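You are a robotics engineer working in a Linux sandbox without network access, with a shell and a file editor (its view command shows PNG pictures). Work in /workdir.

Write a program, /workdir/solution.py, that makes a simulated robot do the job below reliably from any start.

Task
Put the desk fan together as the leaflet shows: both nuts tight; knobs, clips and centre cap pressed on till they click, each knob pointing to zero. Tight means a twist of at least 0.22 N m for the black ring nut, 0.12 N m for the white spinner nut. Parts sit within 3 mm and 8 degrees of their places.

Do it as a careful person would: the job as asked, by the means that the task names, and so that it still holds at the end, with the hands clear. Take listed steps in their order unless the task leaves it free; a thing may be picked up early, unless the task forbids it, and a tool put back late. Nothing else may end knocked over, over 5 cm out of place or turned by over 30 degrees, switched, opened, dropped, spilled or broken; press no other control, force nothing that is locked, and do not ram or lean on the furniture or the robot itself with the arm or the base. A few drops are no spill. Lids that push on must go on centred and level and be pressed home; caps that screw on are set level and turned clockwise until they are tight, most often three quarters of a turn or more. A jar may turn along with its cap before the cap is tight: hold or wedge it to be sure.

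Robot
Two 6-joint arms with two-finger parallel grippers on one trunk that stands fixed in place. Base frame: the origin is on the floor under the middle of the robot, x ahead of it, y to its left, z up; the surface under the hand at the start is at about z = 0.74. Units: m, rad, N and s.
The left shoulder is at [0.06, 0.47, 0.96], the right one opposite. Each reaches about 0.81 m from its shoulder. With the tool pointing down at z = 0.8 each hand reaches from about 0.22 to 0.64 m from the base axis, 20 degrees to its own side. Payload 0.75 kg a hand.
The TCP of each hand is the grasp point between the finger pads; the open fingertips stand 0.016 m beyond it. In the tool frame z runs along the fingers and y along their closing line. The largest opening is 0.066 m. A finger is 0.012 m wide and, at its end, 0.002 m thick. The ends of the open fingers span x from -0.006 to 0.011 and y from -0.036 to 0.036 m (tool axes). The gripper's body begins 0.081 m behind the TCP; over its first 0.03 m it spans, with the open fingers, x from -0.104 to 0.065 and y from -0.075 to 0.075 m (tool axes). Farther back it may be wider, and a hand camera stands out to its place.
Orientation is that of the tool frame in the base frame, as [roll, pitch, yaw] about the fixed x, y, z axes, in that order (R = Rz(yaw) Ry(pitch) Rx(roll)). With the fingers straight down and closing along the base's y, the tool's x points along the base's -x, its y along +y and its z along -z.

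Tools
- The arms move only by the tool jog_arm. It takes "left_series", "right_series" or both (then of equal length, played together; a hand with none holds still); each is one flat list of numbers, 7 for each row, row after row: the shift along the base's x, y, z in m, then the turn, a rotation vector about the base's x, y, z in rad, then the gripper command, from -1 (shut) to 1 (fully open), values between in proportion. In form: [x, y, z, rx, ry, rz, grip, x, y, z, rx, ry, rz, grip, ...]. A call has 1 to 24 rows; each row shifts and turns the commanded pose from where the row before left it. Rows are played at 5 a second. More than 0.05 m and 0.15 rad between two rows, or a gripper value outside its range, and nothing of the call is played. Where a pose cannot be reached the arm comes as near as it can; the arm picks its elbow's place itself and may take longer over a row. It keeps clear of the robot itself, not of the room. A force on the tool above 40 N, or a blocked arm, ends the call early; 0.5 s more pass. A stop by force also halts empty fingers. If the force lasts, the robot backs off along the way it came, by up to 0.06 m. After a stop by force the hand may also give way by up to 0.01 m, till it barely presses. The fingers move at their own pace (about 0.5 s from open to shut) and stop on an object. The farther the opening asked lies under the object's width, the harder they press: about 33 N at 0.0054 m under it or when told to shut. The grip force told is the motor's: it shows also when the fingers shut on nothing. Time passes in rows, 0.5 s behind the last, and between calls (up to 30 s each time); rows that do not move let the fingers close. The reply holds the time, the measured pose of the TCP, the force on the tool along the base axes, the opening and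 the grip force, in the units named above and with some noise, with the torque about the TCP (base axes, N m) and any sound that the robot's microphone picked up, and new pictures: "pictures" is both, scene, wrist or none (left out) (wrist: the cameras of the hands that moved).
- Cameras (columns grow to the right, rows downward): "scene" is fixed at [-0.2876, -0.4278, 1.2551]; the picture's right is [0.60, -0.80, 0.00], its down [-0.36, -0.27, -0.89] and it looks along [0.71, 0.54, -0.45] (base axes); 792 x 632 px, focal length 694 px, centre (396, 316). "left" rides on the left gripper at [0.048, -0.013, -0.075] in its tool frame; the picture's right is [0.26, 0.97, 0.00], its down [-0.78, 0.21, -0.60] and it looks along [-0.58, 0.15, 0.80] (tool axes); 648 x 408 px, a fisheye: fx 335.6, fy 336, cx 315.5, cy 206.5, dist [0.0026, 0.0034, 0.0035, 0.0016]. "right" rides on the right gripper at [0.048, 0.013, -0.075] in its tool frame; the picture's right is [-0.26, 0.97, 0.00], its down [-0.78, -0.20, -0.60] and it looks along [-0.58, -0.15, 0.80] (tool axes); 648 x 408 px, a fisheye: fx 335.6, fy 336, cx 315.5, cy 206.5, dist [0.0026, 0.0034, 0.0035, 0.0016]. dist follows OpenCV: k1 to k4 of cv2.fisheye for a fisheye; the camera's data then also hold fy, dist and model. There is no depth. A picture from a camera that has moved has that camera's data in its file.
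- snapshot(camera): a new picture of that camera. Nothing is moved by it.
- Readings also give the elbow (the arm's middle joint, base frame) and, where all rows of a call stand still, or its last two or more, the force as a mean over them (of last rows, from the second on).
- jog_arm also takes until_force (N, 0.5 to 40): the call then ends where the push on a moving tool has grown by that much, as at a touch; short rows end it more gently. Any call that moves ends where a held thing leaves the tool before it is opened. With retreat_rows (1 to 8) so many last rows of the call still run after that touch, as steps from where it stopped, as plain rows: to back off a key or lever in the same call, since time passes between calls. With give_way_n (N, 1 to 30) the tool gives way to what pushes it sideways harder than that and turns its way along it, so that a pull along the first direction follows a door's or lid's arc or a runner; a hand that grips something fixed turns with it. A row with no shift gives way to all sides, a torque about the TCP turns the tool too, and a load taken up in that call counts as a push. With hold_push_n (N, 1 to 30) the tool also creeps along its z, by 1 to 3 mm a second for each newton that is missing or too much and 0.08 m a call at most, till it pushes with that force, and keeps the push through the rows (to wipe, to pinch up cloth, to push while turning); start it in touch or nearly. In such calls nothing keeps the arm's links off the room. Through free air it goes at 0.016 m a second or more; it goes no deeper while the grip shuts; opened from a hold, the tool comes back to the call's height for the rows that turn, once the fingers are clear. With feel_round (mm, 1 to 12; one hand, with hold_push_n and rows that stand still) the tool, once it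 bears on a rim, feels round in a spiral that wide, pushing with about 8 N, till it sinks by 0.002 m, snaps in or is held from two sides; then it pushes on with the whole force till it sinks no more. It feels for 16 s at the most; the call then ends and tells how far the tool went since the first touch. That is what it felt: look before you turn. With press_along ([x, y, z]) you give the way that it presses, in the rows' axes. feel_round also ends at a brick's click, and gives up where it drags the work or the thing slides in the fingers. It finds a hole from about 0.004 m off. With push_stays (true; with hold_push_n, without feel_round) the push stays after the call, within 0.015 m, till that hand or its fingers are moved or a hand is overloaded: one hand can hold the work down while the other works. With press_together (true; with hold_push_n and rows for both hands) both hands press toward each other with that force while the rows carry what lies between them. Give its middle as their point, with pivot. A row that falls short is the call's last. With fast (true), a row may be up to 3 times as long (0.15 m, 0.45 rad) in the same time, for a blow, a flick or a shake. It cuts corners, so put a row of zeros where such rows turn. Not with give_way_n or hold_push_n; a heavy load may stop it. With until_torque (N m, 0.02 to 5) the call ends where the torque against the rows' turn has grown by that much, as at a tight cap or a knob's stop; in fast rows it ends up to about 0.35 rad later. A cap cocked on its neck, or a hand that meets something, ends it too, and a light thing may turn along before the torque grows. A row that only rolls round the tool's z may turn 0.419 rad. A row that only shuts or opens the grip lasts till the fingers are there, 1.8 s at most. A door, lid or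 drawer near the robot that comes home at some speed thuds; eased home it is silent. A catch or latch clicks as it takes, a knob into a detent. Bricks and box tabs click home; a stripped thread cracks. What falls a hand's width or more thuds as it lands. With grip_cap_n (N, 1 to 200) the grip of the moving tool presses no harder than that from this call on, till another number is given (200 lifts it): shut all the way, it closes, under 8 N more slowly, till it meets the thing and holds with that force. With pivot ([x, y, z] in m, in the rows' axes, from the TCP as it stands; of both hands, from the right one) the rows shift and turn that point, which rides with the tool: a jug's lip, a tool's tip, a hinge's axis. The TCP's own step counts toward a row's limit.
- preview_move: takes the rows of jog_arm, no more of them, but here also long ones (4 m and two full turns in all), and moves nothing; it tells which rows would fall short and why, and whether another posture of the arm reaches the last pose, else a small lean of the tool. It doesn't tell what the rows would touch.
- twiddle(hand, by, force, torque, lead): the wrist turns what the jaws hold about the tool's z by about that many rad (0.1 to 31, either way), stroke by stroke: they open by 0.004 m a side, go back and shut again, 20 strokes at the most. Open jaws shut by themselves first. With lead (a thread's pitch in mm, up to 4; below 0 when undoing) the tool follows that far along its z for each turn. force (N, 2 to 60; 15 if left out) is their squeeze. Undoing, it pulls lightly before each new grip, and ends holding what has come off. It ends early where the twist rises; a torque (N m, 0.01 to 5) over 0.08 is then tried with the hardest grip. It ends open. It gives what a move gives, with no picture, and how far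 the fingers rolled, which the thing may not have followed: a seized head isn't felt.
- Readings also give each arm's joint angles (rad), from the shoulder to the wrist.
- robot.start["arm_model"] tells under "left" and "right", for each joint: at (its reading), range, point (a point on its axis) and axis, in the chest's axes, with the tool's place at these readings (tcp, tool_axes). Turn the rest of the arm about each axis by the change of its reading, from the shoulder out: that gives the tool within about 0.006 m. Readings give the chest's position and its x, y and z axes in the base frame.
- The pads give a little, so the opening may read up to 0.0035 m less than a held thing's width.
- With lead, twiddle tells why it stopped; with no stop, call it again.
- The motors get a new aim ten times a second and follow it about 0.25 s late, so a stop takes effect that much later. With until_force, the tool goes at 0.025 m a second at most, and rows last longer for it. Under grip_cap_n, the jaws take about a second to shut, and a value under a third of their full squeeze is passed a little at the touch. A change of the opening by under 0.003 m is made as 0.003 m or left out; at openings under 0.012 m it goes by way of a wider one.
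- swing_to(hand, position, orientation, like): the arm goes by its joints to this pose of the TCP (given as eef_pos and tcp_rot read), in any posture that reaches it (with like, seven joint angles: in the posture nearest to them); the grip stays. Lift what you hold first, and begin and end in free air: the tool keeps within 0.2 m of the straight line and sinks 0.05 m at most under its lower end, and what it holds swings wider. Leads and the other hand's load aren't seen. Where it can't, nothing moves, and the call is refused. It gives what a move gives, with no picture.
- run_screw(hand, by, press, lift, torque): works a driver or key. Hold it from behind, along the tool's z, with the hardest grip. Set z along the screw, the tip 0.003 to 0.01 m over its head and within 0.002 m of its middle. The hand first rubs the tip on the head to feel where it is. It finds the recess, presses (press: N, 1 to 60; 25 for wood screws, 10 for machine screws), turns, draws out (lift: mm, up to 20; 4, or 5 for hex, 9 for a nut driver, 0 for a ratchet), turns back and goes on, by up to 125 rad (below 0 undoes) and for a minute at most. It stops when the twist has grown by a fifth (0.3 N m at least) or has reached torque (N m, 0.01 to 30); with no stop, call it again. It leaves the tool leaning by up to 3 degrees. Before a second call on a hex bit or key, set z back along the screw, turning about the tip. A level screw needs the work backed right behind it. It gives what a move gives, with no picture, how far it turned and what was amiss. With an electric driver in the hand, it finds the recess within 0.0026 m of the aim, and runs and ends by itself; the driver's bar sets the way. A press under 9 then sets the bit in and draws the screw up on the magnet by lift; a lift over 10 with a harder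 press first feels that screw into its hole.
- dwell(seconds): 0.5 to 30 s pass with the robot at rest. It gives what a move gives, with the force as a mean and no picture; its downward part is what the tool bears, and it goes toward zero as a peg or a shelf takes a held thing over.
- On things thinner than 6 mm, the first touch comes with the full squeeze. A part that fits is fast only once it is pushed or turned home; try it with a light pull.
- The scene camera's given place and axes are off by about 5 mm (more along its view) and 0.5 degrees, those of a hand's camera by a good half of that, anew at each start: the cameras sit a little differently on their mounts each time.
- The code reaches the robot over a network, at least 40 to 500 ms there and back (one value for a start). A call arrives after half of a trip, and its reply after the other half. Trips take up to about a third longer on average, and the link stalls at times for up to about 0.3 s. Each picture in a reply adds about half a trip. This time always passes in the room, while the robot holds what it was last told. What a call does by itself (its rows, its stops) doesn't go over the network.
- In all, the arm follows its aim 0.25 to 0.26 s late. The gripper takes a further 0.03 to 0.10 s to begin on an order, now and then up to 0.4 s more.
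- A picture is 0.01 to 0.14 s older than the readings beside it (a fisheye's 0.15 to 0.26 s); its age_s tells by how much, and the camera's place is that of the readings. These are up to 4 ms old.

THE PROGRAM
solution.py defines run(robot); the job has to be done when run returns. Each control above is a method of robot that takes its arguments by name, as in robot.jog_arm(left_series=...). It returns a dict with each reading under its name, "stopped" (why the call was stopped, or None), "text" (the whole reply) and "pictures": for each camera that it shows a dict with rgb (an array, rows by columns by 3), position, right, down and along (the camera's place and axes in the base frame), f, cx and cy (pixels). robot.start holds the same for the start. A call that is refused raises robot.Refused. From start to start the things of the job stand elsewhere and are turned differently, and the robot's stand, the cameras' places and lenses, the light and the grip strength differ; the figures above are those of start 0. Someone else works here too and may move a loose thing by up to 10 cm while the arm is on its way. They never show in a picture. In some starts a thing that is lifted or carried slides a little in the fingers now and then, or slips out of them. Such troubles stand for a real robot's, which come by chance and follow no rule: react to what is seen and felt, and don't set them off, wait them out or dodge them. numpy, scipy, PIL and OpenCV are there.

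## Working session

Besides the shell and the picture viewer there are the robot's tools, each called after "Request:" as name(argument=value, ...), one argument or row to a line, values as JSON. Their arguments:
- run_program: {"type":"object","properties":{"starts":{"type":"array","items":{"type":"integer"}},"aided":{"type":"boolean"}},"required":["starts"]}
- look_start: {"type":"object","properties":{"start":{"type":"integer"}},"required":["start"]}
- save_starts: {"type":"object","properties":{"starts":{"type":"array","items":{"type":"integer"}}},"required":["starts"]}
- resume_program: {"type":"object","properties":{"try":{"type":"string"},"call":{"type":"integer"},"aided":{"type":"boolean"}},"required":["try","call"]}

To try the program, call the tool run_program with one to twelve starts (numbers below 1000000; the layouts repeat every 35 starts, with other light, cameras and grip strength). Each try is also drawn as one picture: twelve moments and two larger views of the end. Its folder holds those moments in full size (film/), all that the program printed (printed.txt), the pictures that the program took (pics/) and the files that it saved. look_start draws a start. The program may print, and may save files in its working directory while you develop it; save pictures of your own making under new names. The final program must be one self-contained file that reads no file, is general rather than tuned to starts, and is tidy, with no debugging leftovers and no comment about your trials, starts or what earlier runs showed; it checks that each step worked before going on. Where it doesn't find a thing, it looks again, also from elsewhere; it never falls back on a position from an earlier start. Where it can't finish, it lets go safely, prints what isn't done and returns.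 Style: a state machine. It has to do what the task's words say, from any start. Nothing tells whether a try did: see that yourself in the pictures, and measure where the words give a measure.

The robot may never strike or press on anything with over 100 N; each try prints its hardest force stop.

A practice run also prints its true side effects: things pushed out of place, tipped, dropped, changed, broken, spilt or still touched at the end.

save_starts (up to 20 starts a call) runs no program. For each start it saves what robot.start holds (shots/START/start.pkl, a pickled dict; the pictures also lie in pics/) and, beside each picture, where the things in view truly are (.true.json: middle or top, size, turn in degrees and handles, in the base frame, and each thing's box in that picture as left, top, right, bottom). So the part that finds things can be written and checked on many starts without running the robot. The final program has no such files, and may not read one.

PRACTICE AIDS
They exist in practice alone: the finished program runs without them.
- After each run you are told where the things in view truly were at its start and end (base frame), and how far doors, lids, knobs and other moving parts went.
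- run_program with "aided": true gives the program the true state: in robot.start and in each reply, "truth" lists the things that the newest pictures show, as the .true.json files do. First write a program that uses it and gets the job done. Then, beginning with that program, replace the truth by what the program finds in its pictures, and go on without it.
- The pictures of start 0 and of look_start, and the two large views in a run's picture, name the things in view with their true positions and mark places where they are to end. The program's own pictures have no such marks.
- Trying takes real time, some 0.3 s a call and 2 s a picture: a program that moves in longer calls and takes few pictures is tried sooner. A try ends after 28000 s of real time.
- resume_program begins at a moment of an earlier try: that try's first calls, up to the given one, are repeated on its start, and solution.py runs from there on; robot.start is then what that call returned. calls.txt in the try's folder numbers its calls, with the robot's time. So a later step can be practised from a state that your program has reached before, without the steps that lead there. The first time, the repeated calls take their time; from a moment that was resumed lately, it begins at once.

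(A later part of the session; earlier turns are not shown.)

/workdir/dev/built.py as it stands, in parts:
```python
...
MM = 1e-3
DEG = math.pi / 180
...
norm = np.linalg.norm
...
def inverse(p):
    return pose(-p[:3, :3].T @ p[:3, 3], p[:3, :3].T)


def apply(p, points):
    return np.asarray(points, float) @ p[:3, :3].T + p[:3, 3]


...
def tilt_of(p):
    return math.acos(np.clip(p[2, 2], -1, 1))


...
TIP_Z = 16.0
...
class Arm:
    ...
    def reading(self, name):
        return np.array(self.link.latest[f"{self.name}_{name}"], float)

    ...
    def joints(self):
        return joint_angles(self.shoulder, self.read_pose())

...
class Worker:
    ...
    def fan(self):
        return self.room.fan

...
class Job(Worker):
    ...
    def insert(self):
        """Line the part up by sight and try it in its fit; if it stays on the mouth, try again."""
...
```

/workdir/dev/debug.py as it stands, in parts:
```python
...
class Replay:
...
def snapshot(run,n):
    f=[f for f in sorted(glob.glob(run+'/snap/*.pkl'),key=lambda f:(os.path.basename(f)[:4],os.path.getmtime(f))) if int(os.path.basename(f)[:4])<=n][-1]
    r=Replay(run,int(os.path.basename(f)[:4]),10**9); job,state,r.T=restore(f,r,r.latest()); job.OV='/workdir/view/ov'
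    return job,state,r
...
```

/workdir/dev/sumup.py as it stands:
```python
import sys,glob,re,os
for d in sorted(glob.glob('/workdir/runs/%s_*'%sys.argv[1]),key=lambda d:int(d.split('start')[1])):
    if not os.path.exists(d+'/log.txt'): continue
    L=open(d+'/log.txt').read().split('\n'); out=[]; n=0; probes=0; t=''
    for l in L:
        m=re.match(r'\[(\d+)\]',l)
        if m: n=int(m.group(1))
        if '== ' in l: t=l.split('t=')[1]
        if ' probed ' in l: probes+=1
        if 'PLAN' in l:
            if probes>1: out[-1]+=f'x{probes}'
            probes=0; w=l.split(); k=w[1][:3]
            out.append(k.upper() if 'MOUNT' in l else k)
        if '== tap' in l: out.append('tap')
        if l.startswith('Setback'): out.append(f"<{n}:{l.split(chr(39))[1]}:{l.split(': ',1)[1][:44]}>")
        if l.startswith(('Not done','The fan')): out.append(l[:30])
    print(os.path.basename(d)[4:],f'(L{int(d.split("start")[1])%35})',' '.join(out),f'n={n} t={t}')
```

```bash
cd /workdir && python dev/sumup.py 046 | cut -c1-520; grep -n 'closed\|stroke\|on fan\|Setback\|!!' runs/046_start115/log.txt | sed -n '/first stroke/,$p' | cut -c1-175 | head -30
```

```text
start108 (L3) spi sta sta SPE tim TIM tap cli WHIx5 rin RIN <305:inspect:the ring nut is not in its place> <366:screw:stopped in row 3 (left hand): the force on t>x2 SPA PRO spi SPI TEA CLI CLIx2 CLIx2 cli CLI CEN The fan is put together. n=884 t=2211 cpu=192
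start109 (L4) cen cli cli cli sta sta spe spe SPE TIM tap WHI RINx2 SPA PRO SPI TEA CLI CLI tap CLIx2 cli CLI CEN The fan is put together. n=785 t=1732 cpu=165
start110 (L5) tim spi cli sta sta SPE TIM tap cli cli WHI rin RIN SPA PRO SPI TEAx2 CLI CLI CLIx2 cli CLI <792:insert:the clip does not show between the fingers> <809:insert:the clip does not show between the fingers>x3 CEN The fan is put together. n=864 t=1794 cpu=160
start111 (L6) tim sta sta SPE TIM tap spi cli WHI RIN SPA PRO SPI <447:inspect:the spinner nut is not in its place> <479:inspect:the spinner nut is not in its place> <512:inspect:the spinner nut is not in its place> <546:inspect:the spinner nut is not in its place> <579:inspect:the spinner nut is not in its place> <613:inspect:the spinner nut is not in its place> <647:inspect:the spinner nut is not in its place> <680:inspect:the spinner nut is not in its place> <714:inspect:the spinner nut is not in its place> Not 
start112 (L7) sta spe SPE tap TIM tap spa <172:approach:the spacer is not where it was> WHIx2 RIN SPA PRO SPI TEA CLI CLI CLI CLIx5 CEN The fan is put together. n=740 t=1719 cpu=183
start113 (L8) cli cli cen cen cli cli cli cli cli cli cli cli cli sta sta SPE tim TIM WHI rin rin RIN SPA PRO SPI TEA CLI CLI CLIx2 cli CLI CEN The fan is put together. n=862 t=1927 cpu=169
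start114 (L9) spe spi cli sta tim sta sta SPE TIM <193:approach:the timer knob is not where it was> TIM WHI rin RIN SPA PRO <449:take:stopped in row 2 (left hand): the force on t> PRO SPI TEA CLI CLI cli CLI cli CLIx2 CEN The fan is put together. n=805 t=1991 cpu=292
start115 (L10) cen tim spi cli sta sta SPE TIMx2 WHI rin RIN <409:screw:stopped in row 2 (left hand): the force on t> <435:survey:the fan is not in sight> <460:survey:the fan is not in sight> <485:survey:the fan is not in sight> <510:survey:the fan is not in sight> <535:survey:the fan is not in sight> <560:survey:the fan is not in sight> <585:survey:the fan is not in sight> <610:survey:the fan is not in sight> Not done: ring nut, spacer, pr n=610 t=1866 cpu=229
184:[328]   first stroke F=[-3.9  6.9  0.5] gap=38.2 TRUE-seat [0.  0.2 4.5] yaw 0 tilt 0
186:[331]   on fan sup 0.75/124 d [ 0.1  0.1  4.4  0.   0.  -0. ]  TRUE-seat [0.  0.2 4.5] yaw 0 tilt 0
187:[333]   closed 5.8 F=[ 3.  -4.3  0.5] gap=38.7 
188:[337]   stroke 1 97.9 2.5 F=[-1.   0.5 11.1] gap=38.6 
190:[340]   on fan sup 0.77/103 d [ 0.1  0.4  3.7  0.  -0.   0. ]  TRUE-seat [ 0.  -0.8  3.5] yaw 0 tilt 0
191:[347]   closed 4.1 F=[-2.6  4.2 -1.2] gap=38.7 
192:[351]   stroke 2 97.2 2.49 F=[-4.2  5.7  9.8] gap=38.7 
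194:[354]   on fan sup 0.74/106 d [ 0.1  0.3  3.  -0.  -0.   0. ]  TRUE-seat [0.  0.2 3.5] yaw 0 tilt 0
195:[355]   closed 4.9 F=[-1.   1.8 -0.6] gap=37.8 
196:[359]   stroke 3 96.5 2.49 F=[ 4.7 -8.8 14.7] gap=37.8 
198:[362]   on fan sup 0.72/110 d [ 0.2  0.3  2.3  0.   0.  -0. ]  TRUE-seat [ 0.  -0.8  2.5] yaw 0 tilt 0
199:[367]   closed 3.0 F=[ 0.6 -3.3  1.5] gap=38.6 
200:[371]   stroke 4 95.8 2.49 F=[ 3.7 -6.8 13. ] gap=38.4 
202:[374]   on fan sup 0.75/103 d [ 0.1  0.4  1.6  0.   0.  -0. ]  TRUE-seat [0.  0.2 1.5] yaw 0 tilt 0
203:[380]   closed 4.8 F=[-1.5  3.4  0.2] gap=38.7 
204:[384]   stroke 5 95.1 2.49 F=[ 2.8 -3.9 12.7] gap=38.7 
206:[387]   on fan sup 0.73/106 d [ 0.2  0.3  0.8  0.  -0.  -0. ]  TRUE-seat [0.  0.2 0.5] yaw 0 tilt 0
207:[392]   closed 5.8 F=[ 2.7 -4.6 -0.4] gap=38.2 
208:[396]   stroke 6 94.3 2.49 F=[ 2.2 -3.3 13.6] gap=37.8 
210:[399]   on fan sup 0.66/127 d [ 0.5 -0.3  0.6  0.1  0.  -0. ]  TRUE-seat [0.  0.2 0.5] yaw 0 tilt 0
211:[409] !! stopped in row 2 (left hand): the force on the tool passed its limit at 40 N (the readings are from after the stop); the commanded
212:Setback in step 'screw': stopped in row 2 (left hand): the force on the tool passed its limit at 40 N (the readings are from after the stop); the commanded pose is now the
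223:Setback in step 'survey': the fan is not in sight
234:Setback in step 'survey': the fan is not in sight
245:Setback in step 'survey': the fan is not in sight
256:Setback in step 'survey': the fan is not in sight
267:Setback in step 'survey': the fan is not in sight
278:Setback in step 'survey': the fan is not in sight
289:Setback in step 'survey': the fan is not in sight
300:Setback in step 'survey': the fan is not in sight
```

```bash
cd /workdir && sed -n 213,224p runs/046_start115/log.txt | cut -c1-150; cat > dev/t_tr.py <<'E'
import sys; sys.path.insert(0,'/workdir/dev')
import debug
from debug import *
run,a,b=sys.argv[1],int(sys.argv[2]),int(sys.argv[3])
job,state,r=snapshot(run,a); arm=job.arm
for n in range(a,b+1):
    _,name,kw,d=r.R[n]
    if 'left_eef_pos' not in d: print(n,name); continue
    job.link.latest=d; rows=np.reshape(kw.get(arm.name+'_series',np.zeros(7)),(-1,7)); T=inverse(job.fan.pose)@arm.tool
    print(n,f"rows {len(rows)} sum {rows[:,:6].sum(0)*U} tip@fan {apply(T,(0,0,TIP_Z*MM))*1e3} tilt {180-tilt_of(T)/DEG:.1f} q5 {arm.joints[5]:.2f} F {arm.reading('contact_force')} Tz {arm.reading('torque')[2]:.2f} gap {arm.gap*1e3:.1f}",(d.get('stopped') or '')[:30])
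E
python dev/t_tr.py runs/046_start115 392 410 | cut -c1-200
```

```text
[409] == recover t=1064 cpu=100
[412] == survey t=1068 cpu=100
[435]   turn sup 0.38/521 d [ 7.8 -1.2 -7.2 -0.4  1.7  2.3]  
[435]   turn sup 0.47/535 d [-1.4 -1.   0.5 -0.5 -1.1  0.6]  
[435]   turn sup 0.42/481 d [ 5.6 -9.7 -1.7  1.6 -0.1 -1.4]  
[435]   turn sup 0.39/495 d [ -6.1 -12.8 -11.1   0.9  -2.    0.7]  
[435]   turn sup 0.35/491 d [ -6.1   7.4 -11.5  -0.9  -1.5   0.6]  
[435]   turn sup 0.43/465 d [-2.5  2.8 -2.6 -2.4 -1.6 -3.5]  
[435]   turn sup 0.27/377 d [-84.6 -25.   -0.7   0.2  -0.6  -0.3]  
[435]   turn sup 0.54/520 d [-1.5 -3.  -0.9  0.1 -0.3  0.6]  
Setback in step 'survey': the fan is not in sight
[435] == recover t=1152 cpu=117
392 rows 3 sum [ 0.2  0.5 -1.4  0.1 -0.1 -0. ] tip@fan [ -0.6   0.3 100.1] tilt 0.2 q5 -2.59 F [ 2.7 -4.6 -0.4] Tz 0.00 gap 38.2 
393 rows 5 sum [ -2.3   4.1 -19.6   1.8   1.2  -0. ] tip@fan [-0.4  0.4 99.9] tilt 0.2 q5 -2.59 F [ 3.1 -5.4 14.9] Tz 0.03 gap 38.2 
394 rows 18 sum [   0.     0.     0.    -0.7   -0.3 -102.8] tip@fan [ 1.1  2.3 99.3] tilt 0.5 q5 -0.81 F [ 2.4 -3.5 10.9] Tz 0.03 gap 38.1 
395 rows 17 sum [  0.    0.    0.   -0.7  -0.3 -97.1] tip@fan [ 2.1  0.2 98.7] tilt 0.4 q5 0.89 F [-3.3  3.7  8.7] Tz 0.06 gap 37.8 
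396 rows 17 sum [  0.    0.    0.   -0.6  -0.3 -91.4] tip@fan [ 0.7 -0.4 98.1] tilt 0.4 q5 2.49 F [ 2.2 -3.3 13.6] Tz 0.03 gap 37.8 
397 rows 2 sum [ 1.7 -5.4 17.7 -1.7 -1.1  0.3] tip@fan [ 0.7 -0.5 98.2] tilt 0.4 q5 2.49 F [ 4.2 -4.4  2.4] Tz -0.04 gap 37.8 
398 rows 3 sum [-0.1  0.   0.1 -0.   0.  -0. ] tip@fan [ 0.4 -0.3 97.7] tilt 0.3 q5 2.48 F [  6.3 -11.3   0.4] Tz 0.02 gap 51.7 
399 rows 15 sum [  0.    0.    0.   -3.7   9.5 291.1] tip@fan [ 0.4  1.8 99.6] tilt 0.1 q5 -2.59 F [-2.1  3.3 -1. ] Tz -0.02 gap 51.7 
400 rows 6 sum [ 0.7  1.1  1.4 -0.1  0.3 -0. ] tip@fan [ -0.3   0.7 100.1] tilt 0.3 q5 -2.60 F [ 3.1 -4.2 -0.9] Tz 0.01 gap 51.7 
401 rows 6 sum [-0.   0.   0.5  0.1 -0.   0. ] tip@fan [ 0.2  0.4 99.1] tilt 0.3 q5 -2.59 F [ 1.9 -3.7 -0.9] Tz 0.00 gap 51.7 
402 rows 6 sum [ 0. -0. -1.  0. -0.  0.] tip@fan [-0.7  0.7 97.3] tilt 0.2 q5 -2.59 F [-1.8  4.5 -1.8] Tz 0.00 gap 51.7 
403 rows 6 sum [ 0.  -0.  -1.8 -0.3 -0.  -0. ] tip@fan [ 0.6  0.9 97.5] tilt 0.2 q5 -2.59 F [-1.2  3.2 -1.8] Tz -0.01 gap 51.7 
404 rows 6 sum [-0.   0.   0.2  0.1  0.   0. ] tip@fan [ 0.2  0.7 99.6] tilt 0.3 q5 -2.59 F [-5.9  9.  -1. ] Tz 0.02 gap 51.7 
405 rows 6 sum [-0.   0.1  2.1  0.   0.1 -0. ] tip@fan [  0.4   0.8 100.8] tilt 0.3 q5 -2.60 F [-4.8  7.2 -1.4] Tz 0.02 gap 51.7 
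406 rows 6 sum [-0.   0.   1.2 -0.   0.   0. ] tip@fan [  0.5   0.5 102. ] tilt 0.4 q5 -2.59 F [-3.1  4.6 -1.2] Tz 0.01 gap 51.7 
407 rows 6 sum [-0.   0.   1.2  0.1  0.1  0. ] tip@fan [ -0.9   1.5 102.4] tilt 0.4 q5 -2.59 F [-4.6  6.9 -1.6] Tz 0.01 gap 51.7 
408 rows 6 sum [-0.   0.   0.4 -0.1  0.2 -0. ] tip@fan [  0.7   1.5 104.2] tilt 0.4 q5 -2.60 F [-6.6  9.8 -1.1] Tz 0.01 gap 51.7 
409 rows 3 sum [ 1.5 -1.   1.8 -0.2 -0.3  0.5] tip@fan [  2.4   0.6 106.4] tilt 0.5 q5 -2.59 F [ 4.4 -7.1  1.3] Tz -0.01 gap 34.7 stopped in row 2 (left hand): 
410 rows 1 sum [0. 0. 0. 0. 0. 0.] tip@fan [  3.1  -1.8 106. ] tilt 0.5 q5 -2.59 F [-4.2  4.7  0.1] Tz 0.04 gap 5.4 
```

```bash
cd /workdir && sed -n '/PLAN spinner nut.*MOUNT/,/Setback/p' runs/046_start111/log.txt | cut -c1-190; echo; awk '/^\[(29[0-9]|30[0-6]|3[3-6][0-9])\]/' runs/046_start108/log.txt | grep -v ' fan sup 0.[6-9].*\]  $' | cut -c1-170
```

```text
   PLAN spinner nut right at [ 259.6 -173.2] lean -0 cost 0.9 MOUNT [0. 0.]
[417] == approach t=1012 cpu=112
[418]   loose sup 0.80/68 d [-0.9 -2.6  2.6 -0.3  0.3 70. ] at [ 258.7 -175.9  739.8] yaw -0 tilt 0 TRUE [ 257. -175.  747.] yaw -82.0 tilt 0
[419]   loose sup 0.84/68 d [-0.4 -0.  -0.3  0.2  0.  70. ] at [ 258.2 -175.9  739.5] yaw 0 tilt 0 TRUE [ 257. -175.  747.] yaw -82.0 tilt 0
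[419] == take t=1019 cpu=113
[427]   shut [ 0.   0.5 21.1] F=[ 1.9  1.9 -0.3] gap=22.6 
[428]   held sup 0.80/39 d [ 0.3 -0.7  0.7  0.4 -0.1  0. ]  
[428] == offer t=1034 cpu=113
[430]   held sup 0.73/39 d [-0.1 -0.  -0.1  0.1  0.  -0. ]  
[430]   fan sup 0.50/155 d [-2.4 -0.   1.8  0.6 -0.7 -2.2] part-seat [ 3.7  2.2 19.4 -0.4  0.9  2.3] TRUE-seat [ 6.3  0.2 22.2] yaw 0 tilt 1
[430] == insert t=1043 cpu=113
[432]   held sup 0.76/39 d [ 0.  -0.  -0.1 -0.1  0.  -0. ]  
[432]   fan sup 0.53/156 d [-0.   0.9  0.1  0.5 -0.1 -0. ] part-seat [ 0.9 -0.5 16.7 -0.7 -0.2  0.2] TRUE-seat [ 2.3 -3.8 20.2] yaw 0 tilt 1
[438]   aimed [ 0.2 -0.4 11.5  0.   7.3 -3.6] F=[ 1.2  2.3 -0.2] gap=22.6 TRUE-seat [ 2.3 -3.8 24.2] yaw 0 tilt 2
[439]   probed 0.4 F=[1.5 2.2 6.9] gap=22.6 TRUE-seat [ 2.3 -2.8  9.2] yaw 0 tilt 2
[440]   held sup 0.82/39 d [ 0.1 -0.1  0.1 -0.3 -0.  -0. ]  
[440]   fan sup 0.58/148 d [ 0.5  0.3 -0.3  0.6 -0.3 -0.3] part-seat [ 0.8  0.7  6.9 -1.   0.8  0. ] TRUE-seat [ 2.3 -2.8  9.2] yaw 0 tilt 2
[440]   seated -0.2 F=[1.5 2.2 6.9] gap=22.6 TRUE-seat [ 2.3 -2.8  9.2] yaw 0 tilt 2
[440] == catch_thread t=1058 cpu=114
[443]   first stroke F=[1.3 5.1 7.9] gap=22.9 TRUE-seat [-3.7  1.2  9.2] yaw 0 tilt 1
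[446]   fan sup 0.56/146 d [-0.   1.   0.1  0.4  0.   0.6]  
[446]   on fan sup 0.18/68 d [-0.1 -0.4  7.1 -0.   0.  -0. ]  TRUE-seat [-24.7  22.2 -36.8] yaw 0 tilt 91
[446] == inspect t=1071 cpu=114
[447]   fan sup 0.88/154 d [-4.3 -0.5 -3.1 -1.8  1.   0. ]  
[447]   on fan sup 0.24/45 d [ 0.9  0.1 -1.5 -0.1  0.7  0. ]  TRUE-seat [-24.7  22.2 -36.8] yaw 0 tilt 91
Setback in step 'inspect': the spinner nut is not in its place

[290]   held sup 0.74/102 d [ 0.   0.   0.6  1.1  1.6 -0. ]  
[290]   fan sup 0.78/203 d [ 0.1  0.1 -0.8  0.1 -0.1 -0.2] part-seat [ 1.2 -2.5 11.2  0.7  2.1  0.4] TRUE-seat [ 1.  -3.8 11.5] yaw 0 tilt 1
[291]   held sup 0.74/102 d [-0.1  0.1 -0.2  1.2  0.5 -0. ]  
[291]   fan sup 0.77/227 d [ 0.  -0.1  0.4 -0.1  0.   0.1] part-seat [ 1.3 -4.8 22.8  2.   2.5  0.1] TRUE-seat [ 1.  -5.8 23.5] yaw 0 tilt 1
[294]   held sup 0.78/107 d [-0.1 -0.  -0.   0.7 -0.5 -0. ]  
[294]   fan sup 0.82/226 d [ 0.1  0.3 -0.3  0.  -0.1  0.1] part-seat [ 0.4 -0.6 20.9  1.2 -0.5 -0.1] TRUE-seat [ 0.  -1.8 21.5] yaw 0 tilt 2
[296]   aimed [ 0.5  0.   5.7  4.7 -4.7 -0. ] F=[ 0.  0. -1.] gap=38.7 TRUE-seat [ 0.  -0.8 19.5] yaw 0 tilt 3
[297]   probed -0.9 F=[-0.2 -0.5  3.2] gap=38.7 TRUE-seat [0.  0.2 6.5] yaw 0 tilt 3
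[298]   held sup 0.76/102 d [-0.  -0.1 -0.1  0.7 -0.6  0. ]  
[298]   fan sup 0.78/204 d [-0.3 -0.1  0.3  0.   0.  -0.1] part-seat [-0.1  0.8  5.6  0.9 -0.8 -0.1] TRUE-seat [0.  0.2 6.5] yaw 0 tilt 3
[298]   seated 0.4 F=[-0.2 -0.5  3.2] gap=38.7 TRUE-seat [0.  0.2 6.5] yaw 0 tilt 3
[298] == catch_thread t=782 cpu=106
[301] !! stopped in row 11 (left hand): the torque grew by the amount asked; the commanded pose is now the measured one
[301]   first stroke F=[-2.4  1.8 -0.5] gap=38.7 TRUE-seat [ 0.  -0.2  4.5] yaw 0 tilt 0
[304]   fan sup 0.30/227 d [-3.6 -5.8 -5.2 -0.6 -0.2  0.1]  
[304]   on fan sup 0.13/125 d [ 0.2  0.2  5.2 -0.   0.  -0. ]  TRUE-seat [0.2 0.3 4.5] yaw 0 tilt 0
[304] == inspect t=796 cpu=106
[305]   fan sup 0.31/256 d [-2.  -9.3 -4.4 -0.4 -0.2 -1.5]  
[305]   on fan sup 0.18/124 d [ 0.  -0.   1.4  0.2 -0.2 -0. ]  TRUE-seat [0.2 0.3 4.5] yaw 0 tilt 0
[305] == recover t=798 cpu=106
[331]   turn sup 0.66/503 d [  1.9 -16.1  -0.3  -0.1   0.1   7.4]  
[331] == revisit t=887 cpu=125
[332] == inspect t=910 cpu=125
[333]   on fan sup 0.84/128 d [-0.1  0.4  4.1  0.8 -0.1 -0. ]  TRUE-seat [0.2 0.3 4.5] yaw 0 tilt 0
[336]   on fan sup 0.84/104 d [-0.1  0.3  3.9 -0.  -0.   0. ]  TRUE-seat [0.2 0.3 4.5] yaw 0 tilt 0
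[349]   closed 13.7 F=[-1.4  2.7 -0.1] gap=37.8 
[353]   stroke 2 97.4 2.49 F=[-3.   4.5  9.7] gap=37.8 
[356]   on fan sup 0.77/111 d [ 0.1  0.3  3.6  0.   0.  -0. ]  TRUE-seat [ 0.2 -0.7  4.5] yaw 0 tilt 0
[366] !! stopped in row 3 (left hand): the force on the tool passed its limit at 40 N (the readings are from after the stop); the commanded
[366] == recover t=981 cpu=125
[369] == survey t=985 cpu=125
```

```bash
cd /workdir && python - <<'E'
import cv2,numpy as np
a=cv2.imread('runs/046_start115/ov/0435.jpg'); b=cv2.imread('runs/046_start111/ov/0432.jpg')
cv2.imwrite('view/c.jpg',np.vstack([a[:700,100:1200],b[:700,100:1200]]))
E
```

```text
(no output)
```

View /workdir/view/c.jpg

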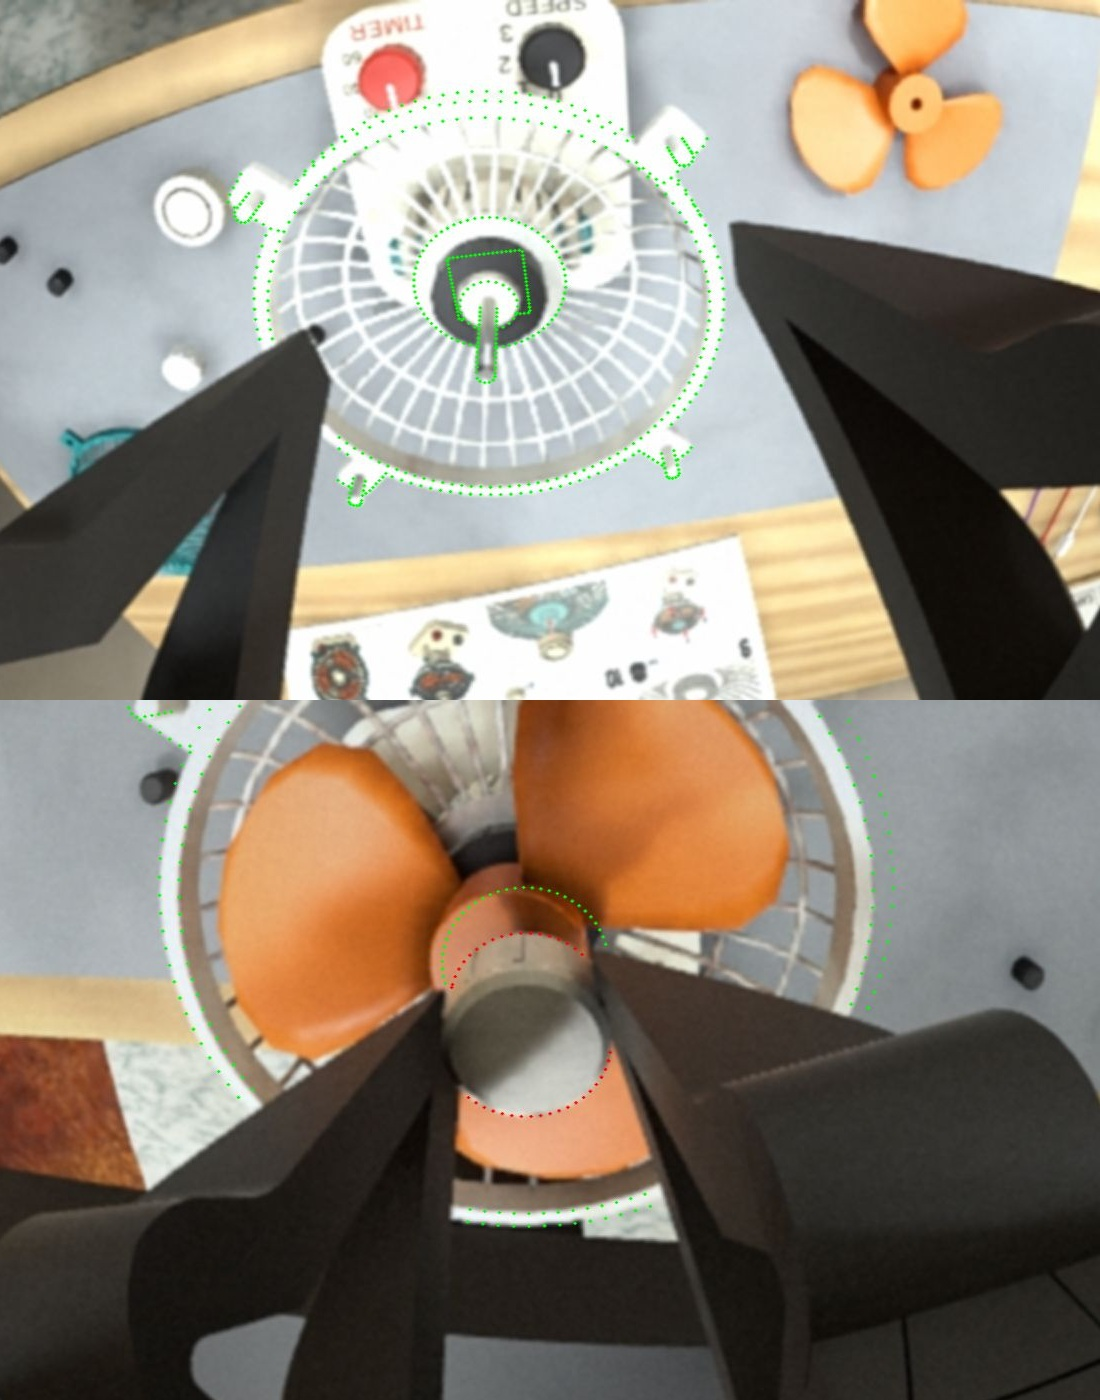

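```bash
cd /workdir && awk '/^\[(43[6-9]|44[0-9]|45[0-9])\]/' runs/046_start114/log.txt | cut -c1-170; python dev/t_tr.py runs/046_start114 441 450 | cut -c1-170; cat > dev/t_shake.py <<'E'
import sys; sys.path.insert(0,'/workdir/dev')
import debug
from debug import *
np.set_printoptions(precision=1,suppress=True,linewidth=250)
for run in sorted(glob.glob('/workdir/runs/%s_*'%sys.argv[1])):
    R=Replay(run,0,10**9).R; seqs=[]; cur=[]; prev=None
    for n in sorted(R):
        _,name,kw,d=R[n]
        if 'left_eef_pos' not in d: continue
        h='left' if 'left_series' in kw else 'right'; rows=np.reshape(kw.get(h+'_series',np.zeros(7)),(-1,7))
        shake=len(rows)==6 and (np.sum(rows[:4,3:6]*rows[1:5,3:6],1)<0)[1:].all() and norm(rows[2,3:6])>.01
        if shake: cur.append((n,(np.array(d[h+'_eef_pos'])-prev[h+'_eef_pos'])*1e3,h))
        elif cur: seqs.append(cur); cur=[]
        prev=d
    L=np.array([len(s) for s in seqs]); dz=np.array([e[1][2] for s in seqs for e in s]); tot=[sum(e[1][2] for e in s) for s in seqs]
    print(run[-3:],'lens',np.bincount(L)[1:],'dz/shake mean %.2f sd %.2f'%(dz.mean(),dz.std()),'worst',[(seqs[i][0][0],seqs[i][0][2][0],len(seqs[i]),round(tot[i],1)) for i in np.argsort(-np.abs(tot))[:5]])
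E
python dev/t_shake.py 046
```

```text
[436]   loose sup 0.83/208 d [-0.1  0.3  0.7  0.1 -0.2 -0.1] at [361.  170.4 747.6] yaw 30 tilt 0 TRUE [360. 164. 758.] yaw -90.0 tilt 0
[436] == take t=1137 cpu=180
[449] !! stopped in row 2 (left hand): the force on the tool passed its limit at 40 N (the readings are from after the stop); the commanded
[449] == recover t=1158 cpu=180
[452] == survey t=1162 cpu=180
441 rows 6 sum [-0.1  0.1  0.1  0.2 -0.3  0. ] tip@fan [-173.1    5.7   14.4] tilt 10.7 q5 -1.14 F [-0.2  2.3 -0.2] Tz -0.05 gap 43.8 
442 rows 6 sum [-0.1  0.1 -0.   0.3 -0.3  0. ] tip@fan [-172.9    5.6   14.7] tilt 10.9 q5 -1.15 F [ 2.7 -2.9 -1.2] Tz -0.04 gap 43.8 
443 rows 6 sum [-0.   0.1  0.2  0.2 -0.3  0. ] tip@fan [-173.3    6.2   14.8] tilt 11.4 q5 -1.16 F [-1.1  0.1 -0.6] Tz -0.08 gap 43.8 
444 rows 3 sum [ 0.7 -0.2 -4.  -0.5  1.6  0.1] tip@fan [-173.     5.6   14. ] tilt 9.9 q5 -1.12 F [-4.1  4.4  2.9] Tz -0.04 gap 43.8 
445 rows 6 sum [-0.5  0.4  3.5 -0.  -0.5 -0. ] tip@fan [-173.3    6.    14.4] tilt 10.1 q5 -1.13 F [ 0.3 -0.1  0.1] Tz 0.02 gap 44.1 
446 rows 6 sum [-0.   0.   0.3  0.1 -0.1 -0. ] tip@fan [-173.2    5.9   14.3] tilt 10.2 q5 -1.13 F [ 3.3 -2.7 -0.8] Tz -0.05 gap 43.8 
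447 rows 6 sum [-0.   0.1 -0.1  0.1 -0.1  0. ] tip@fan [-173.3    5.4   14.5] tilt 10.4 q5 -1.14 F [ 0.6 -1.1  0. ] Tz 0.07 gap 43.8 
448 rows 6 sum [-0.1  0.1  0.2  0.2 -0.2  0. ] tip@fan [-173.9    6.3   14.7] tilt 10.8 q5 -1.15 F [0.6 0.  0.1] Tz -0.05 gap 44.1 
449 rows 4 sum [ 0.5 -0.4  0.  -0.2 -0.3 -0. ] tip@fan [-173.4    6.6   15.8] tilt 11.0 q5 -1.15 F [-0.3 -0.5  0.4] Tz -0.02 gap 28.8 stopped in row 2 (left hand): 
450 rows 1 sum [0. 0. 0. 0. 0. 0.] tip@fan [-173.3    6.4   15.8] tilt 10.8 q5 -1.15 F [-1.2 -0.1  0.7] Tz -0.04 gap 28.8 
108 lens [49 14  8  5  3  1  0  0  2] dz/shake mean 0.62 sd 1.28 worst [(280, 'l', 9, np.float64(10.9)), (150, 'r', 4, np.float64(10.0)), (362, 'l', 4, np.float64(9.3)), (448, 'l', 5, np.float64(8.3)), (345, 'l', 4, np.float64(7.9))]
109 lens [30 12  6  5  3  1  1  3  1] dz/shake mean 0.31 sd 0.90 worst [(381, 'l', 4, np.float64(8.0)), (123, 'r', 4, np.float64(7.5)), (128, 'r', 3, np.float64(6.7)), (570, 'l', 2, np.float64(-4.1)), (574, 'l', 4, np.float64(3.1))]
110 lens [38 13  6  8  3  0  1  5  0  1] dz/shake mean 0.25 sd 1.25 worst [(264, 'l', 8, np.float64(11.3)), (777, 'l', 8, np.float64(8.5)), (852, 'r', 4, np.float64(8.2)), (30, 'r', 8, np.float64(-7.0)), (421, 'l', 7, np.float64(6.8))]
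111 lens [24  4  4  2  2  2  0  1] dz/shake mean 0.74 sd 1.25 worst [(296, 'l', 3, np.float64(12.4)), (281, 'l', 5, np.float64(6.9)), (330, 'l', 3, np.float64(5.3)), (213, 'l', 4, np.float64(5.2)), (435, 'r', 4, np.float64(5.1))]
112 lens [38  6  5  4  2  1  2  2] dz/shake mean 0.10 sd 1.28 worst [(138, 'l', 3, np.float64(-6.5)), (250, 'l', 1, np.float64(5.8)), (525, 'l', 1, np.float64(4.7)), (474, 'l', 1, np.float64(4.2)), (703, 'r', 3, np.float64(-4.1))]
113 lens [41 15  6  2  2  1  1  4] dz/shake mean 0.14 sd 0.78 worst [(812, 'l', 8, np.float64(4.4)), (559, 'l', 2, np.float64(3.3)), (615, 'l', 1, np.float64(3.2)), (429, 'l', 3, np.float64(3.0)), (765, 'l', 1, np.float64(2.6))]
114 lens [38 11  7  9  2  0  0  2] dz/shake mean 0.05 sd 0.99 worst [(231, 'r', 8, np.float64(-6.8)), (422, 'l', 4, np.float64(-6.2)), (747, 'l', 3, np.float64(-5.6)), (60, 'r', 8, np.float64(4.4)), (28, 'r', 3, np.float64(4.1))]
115 lens [9 4 2 1 0 3 0 6 2] dz/shake mean 0.29 sd 0.95 worst [(77, 'l', 8, np.float64(11.7)), (40, 'l', 8, np.float64(8.3)), (312, 'l', 6, np.float64(-6.4)), (400, 'l', 9, np.float64(4.6)), (231, 'l', 6, np.float64(-3.4))]
```

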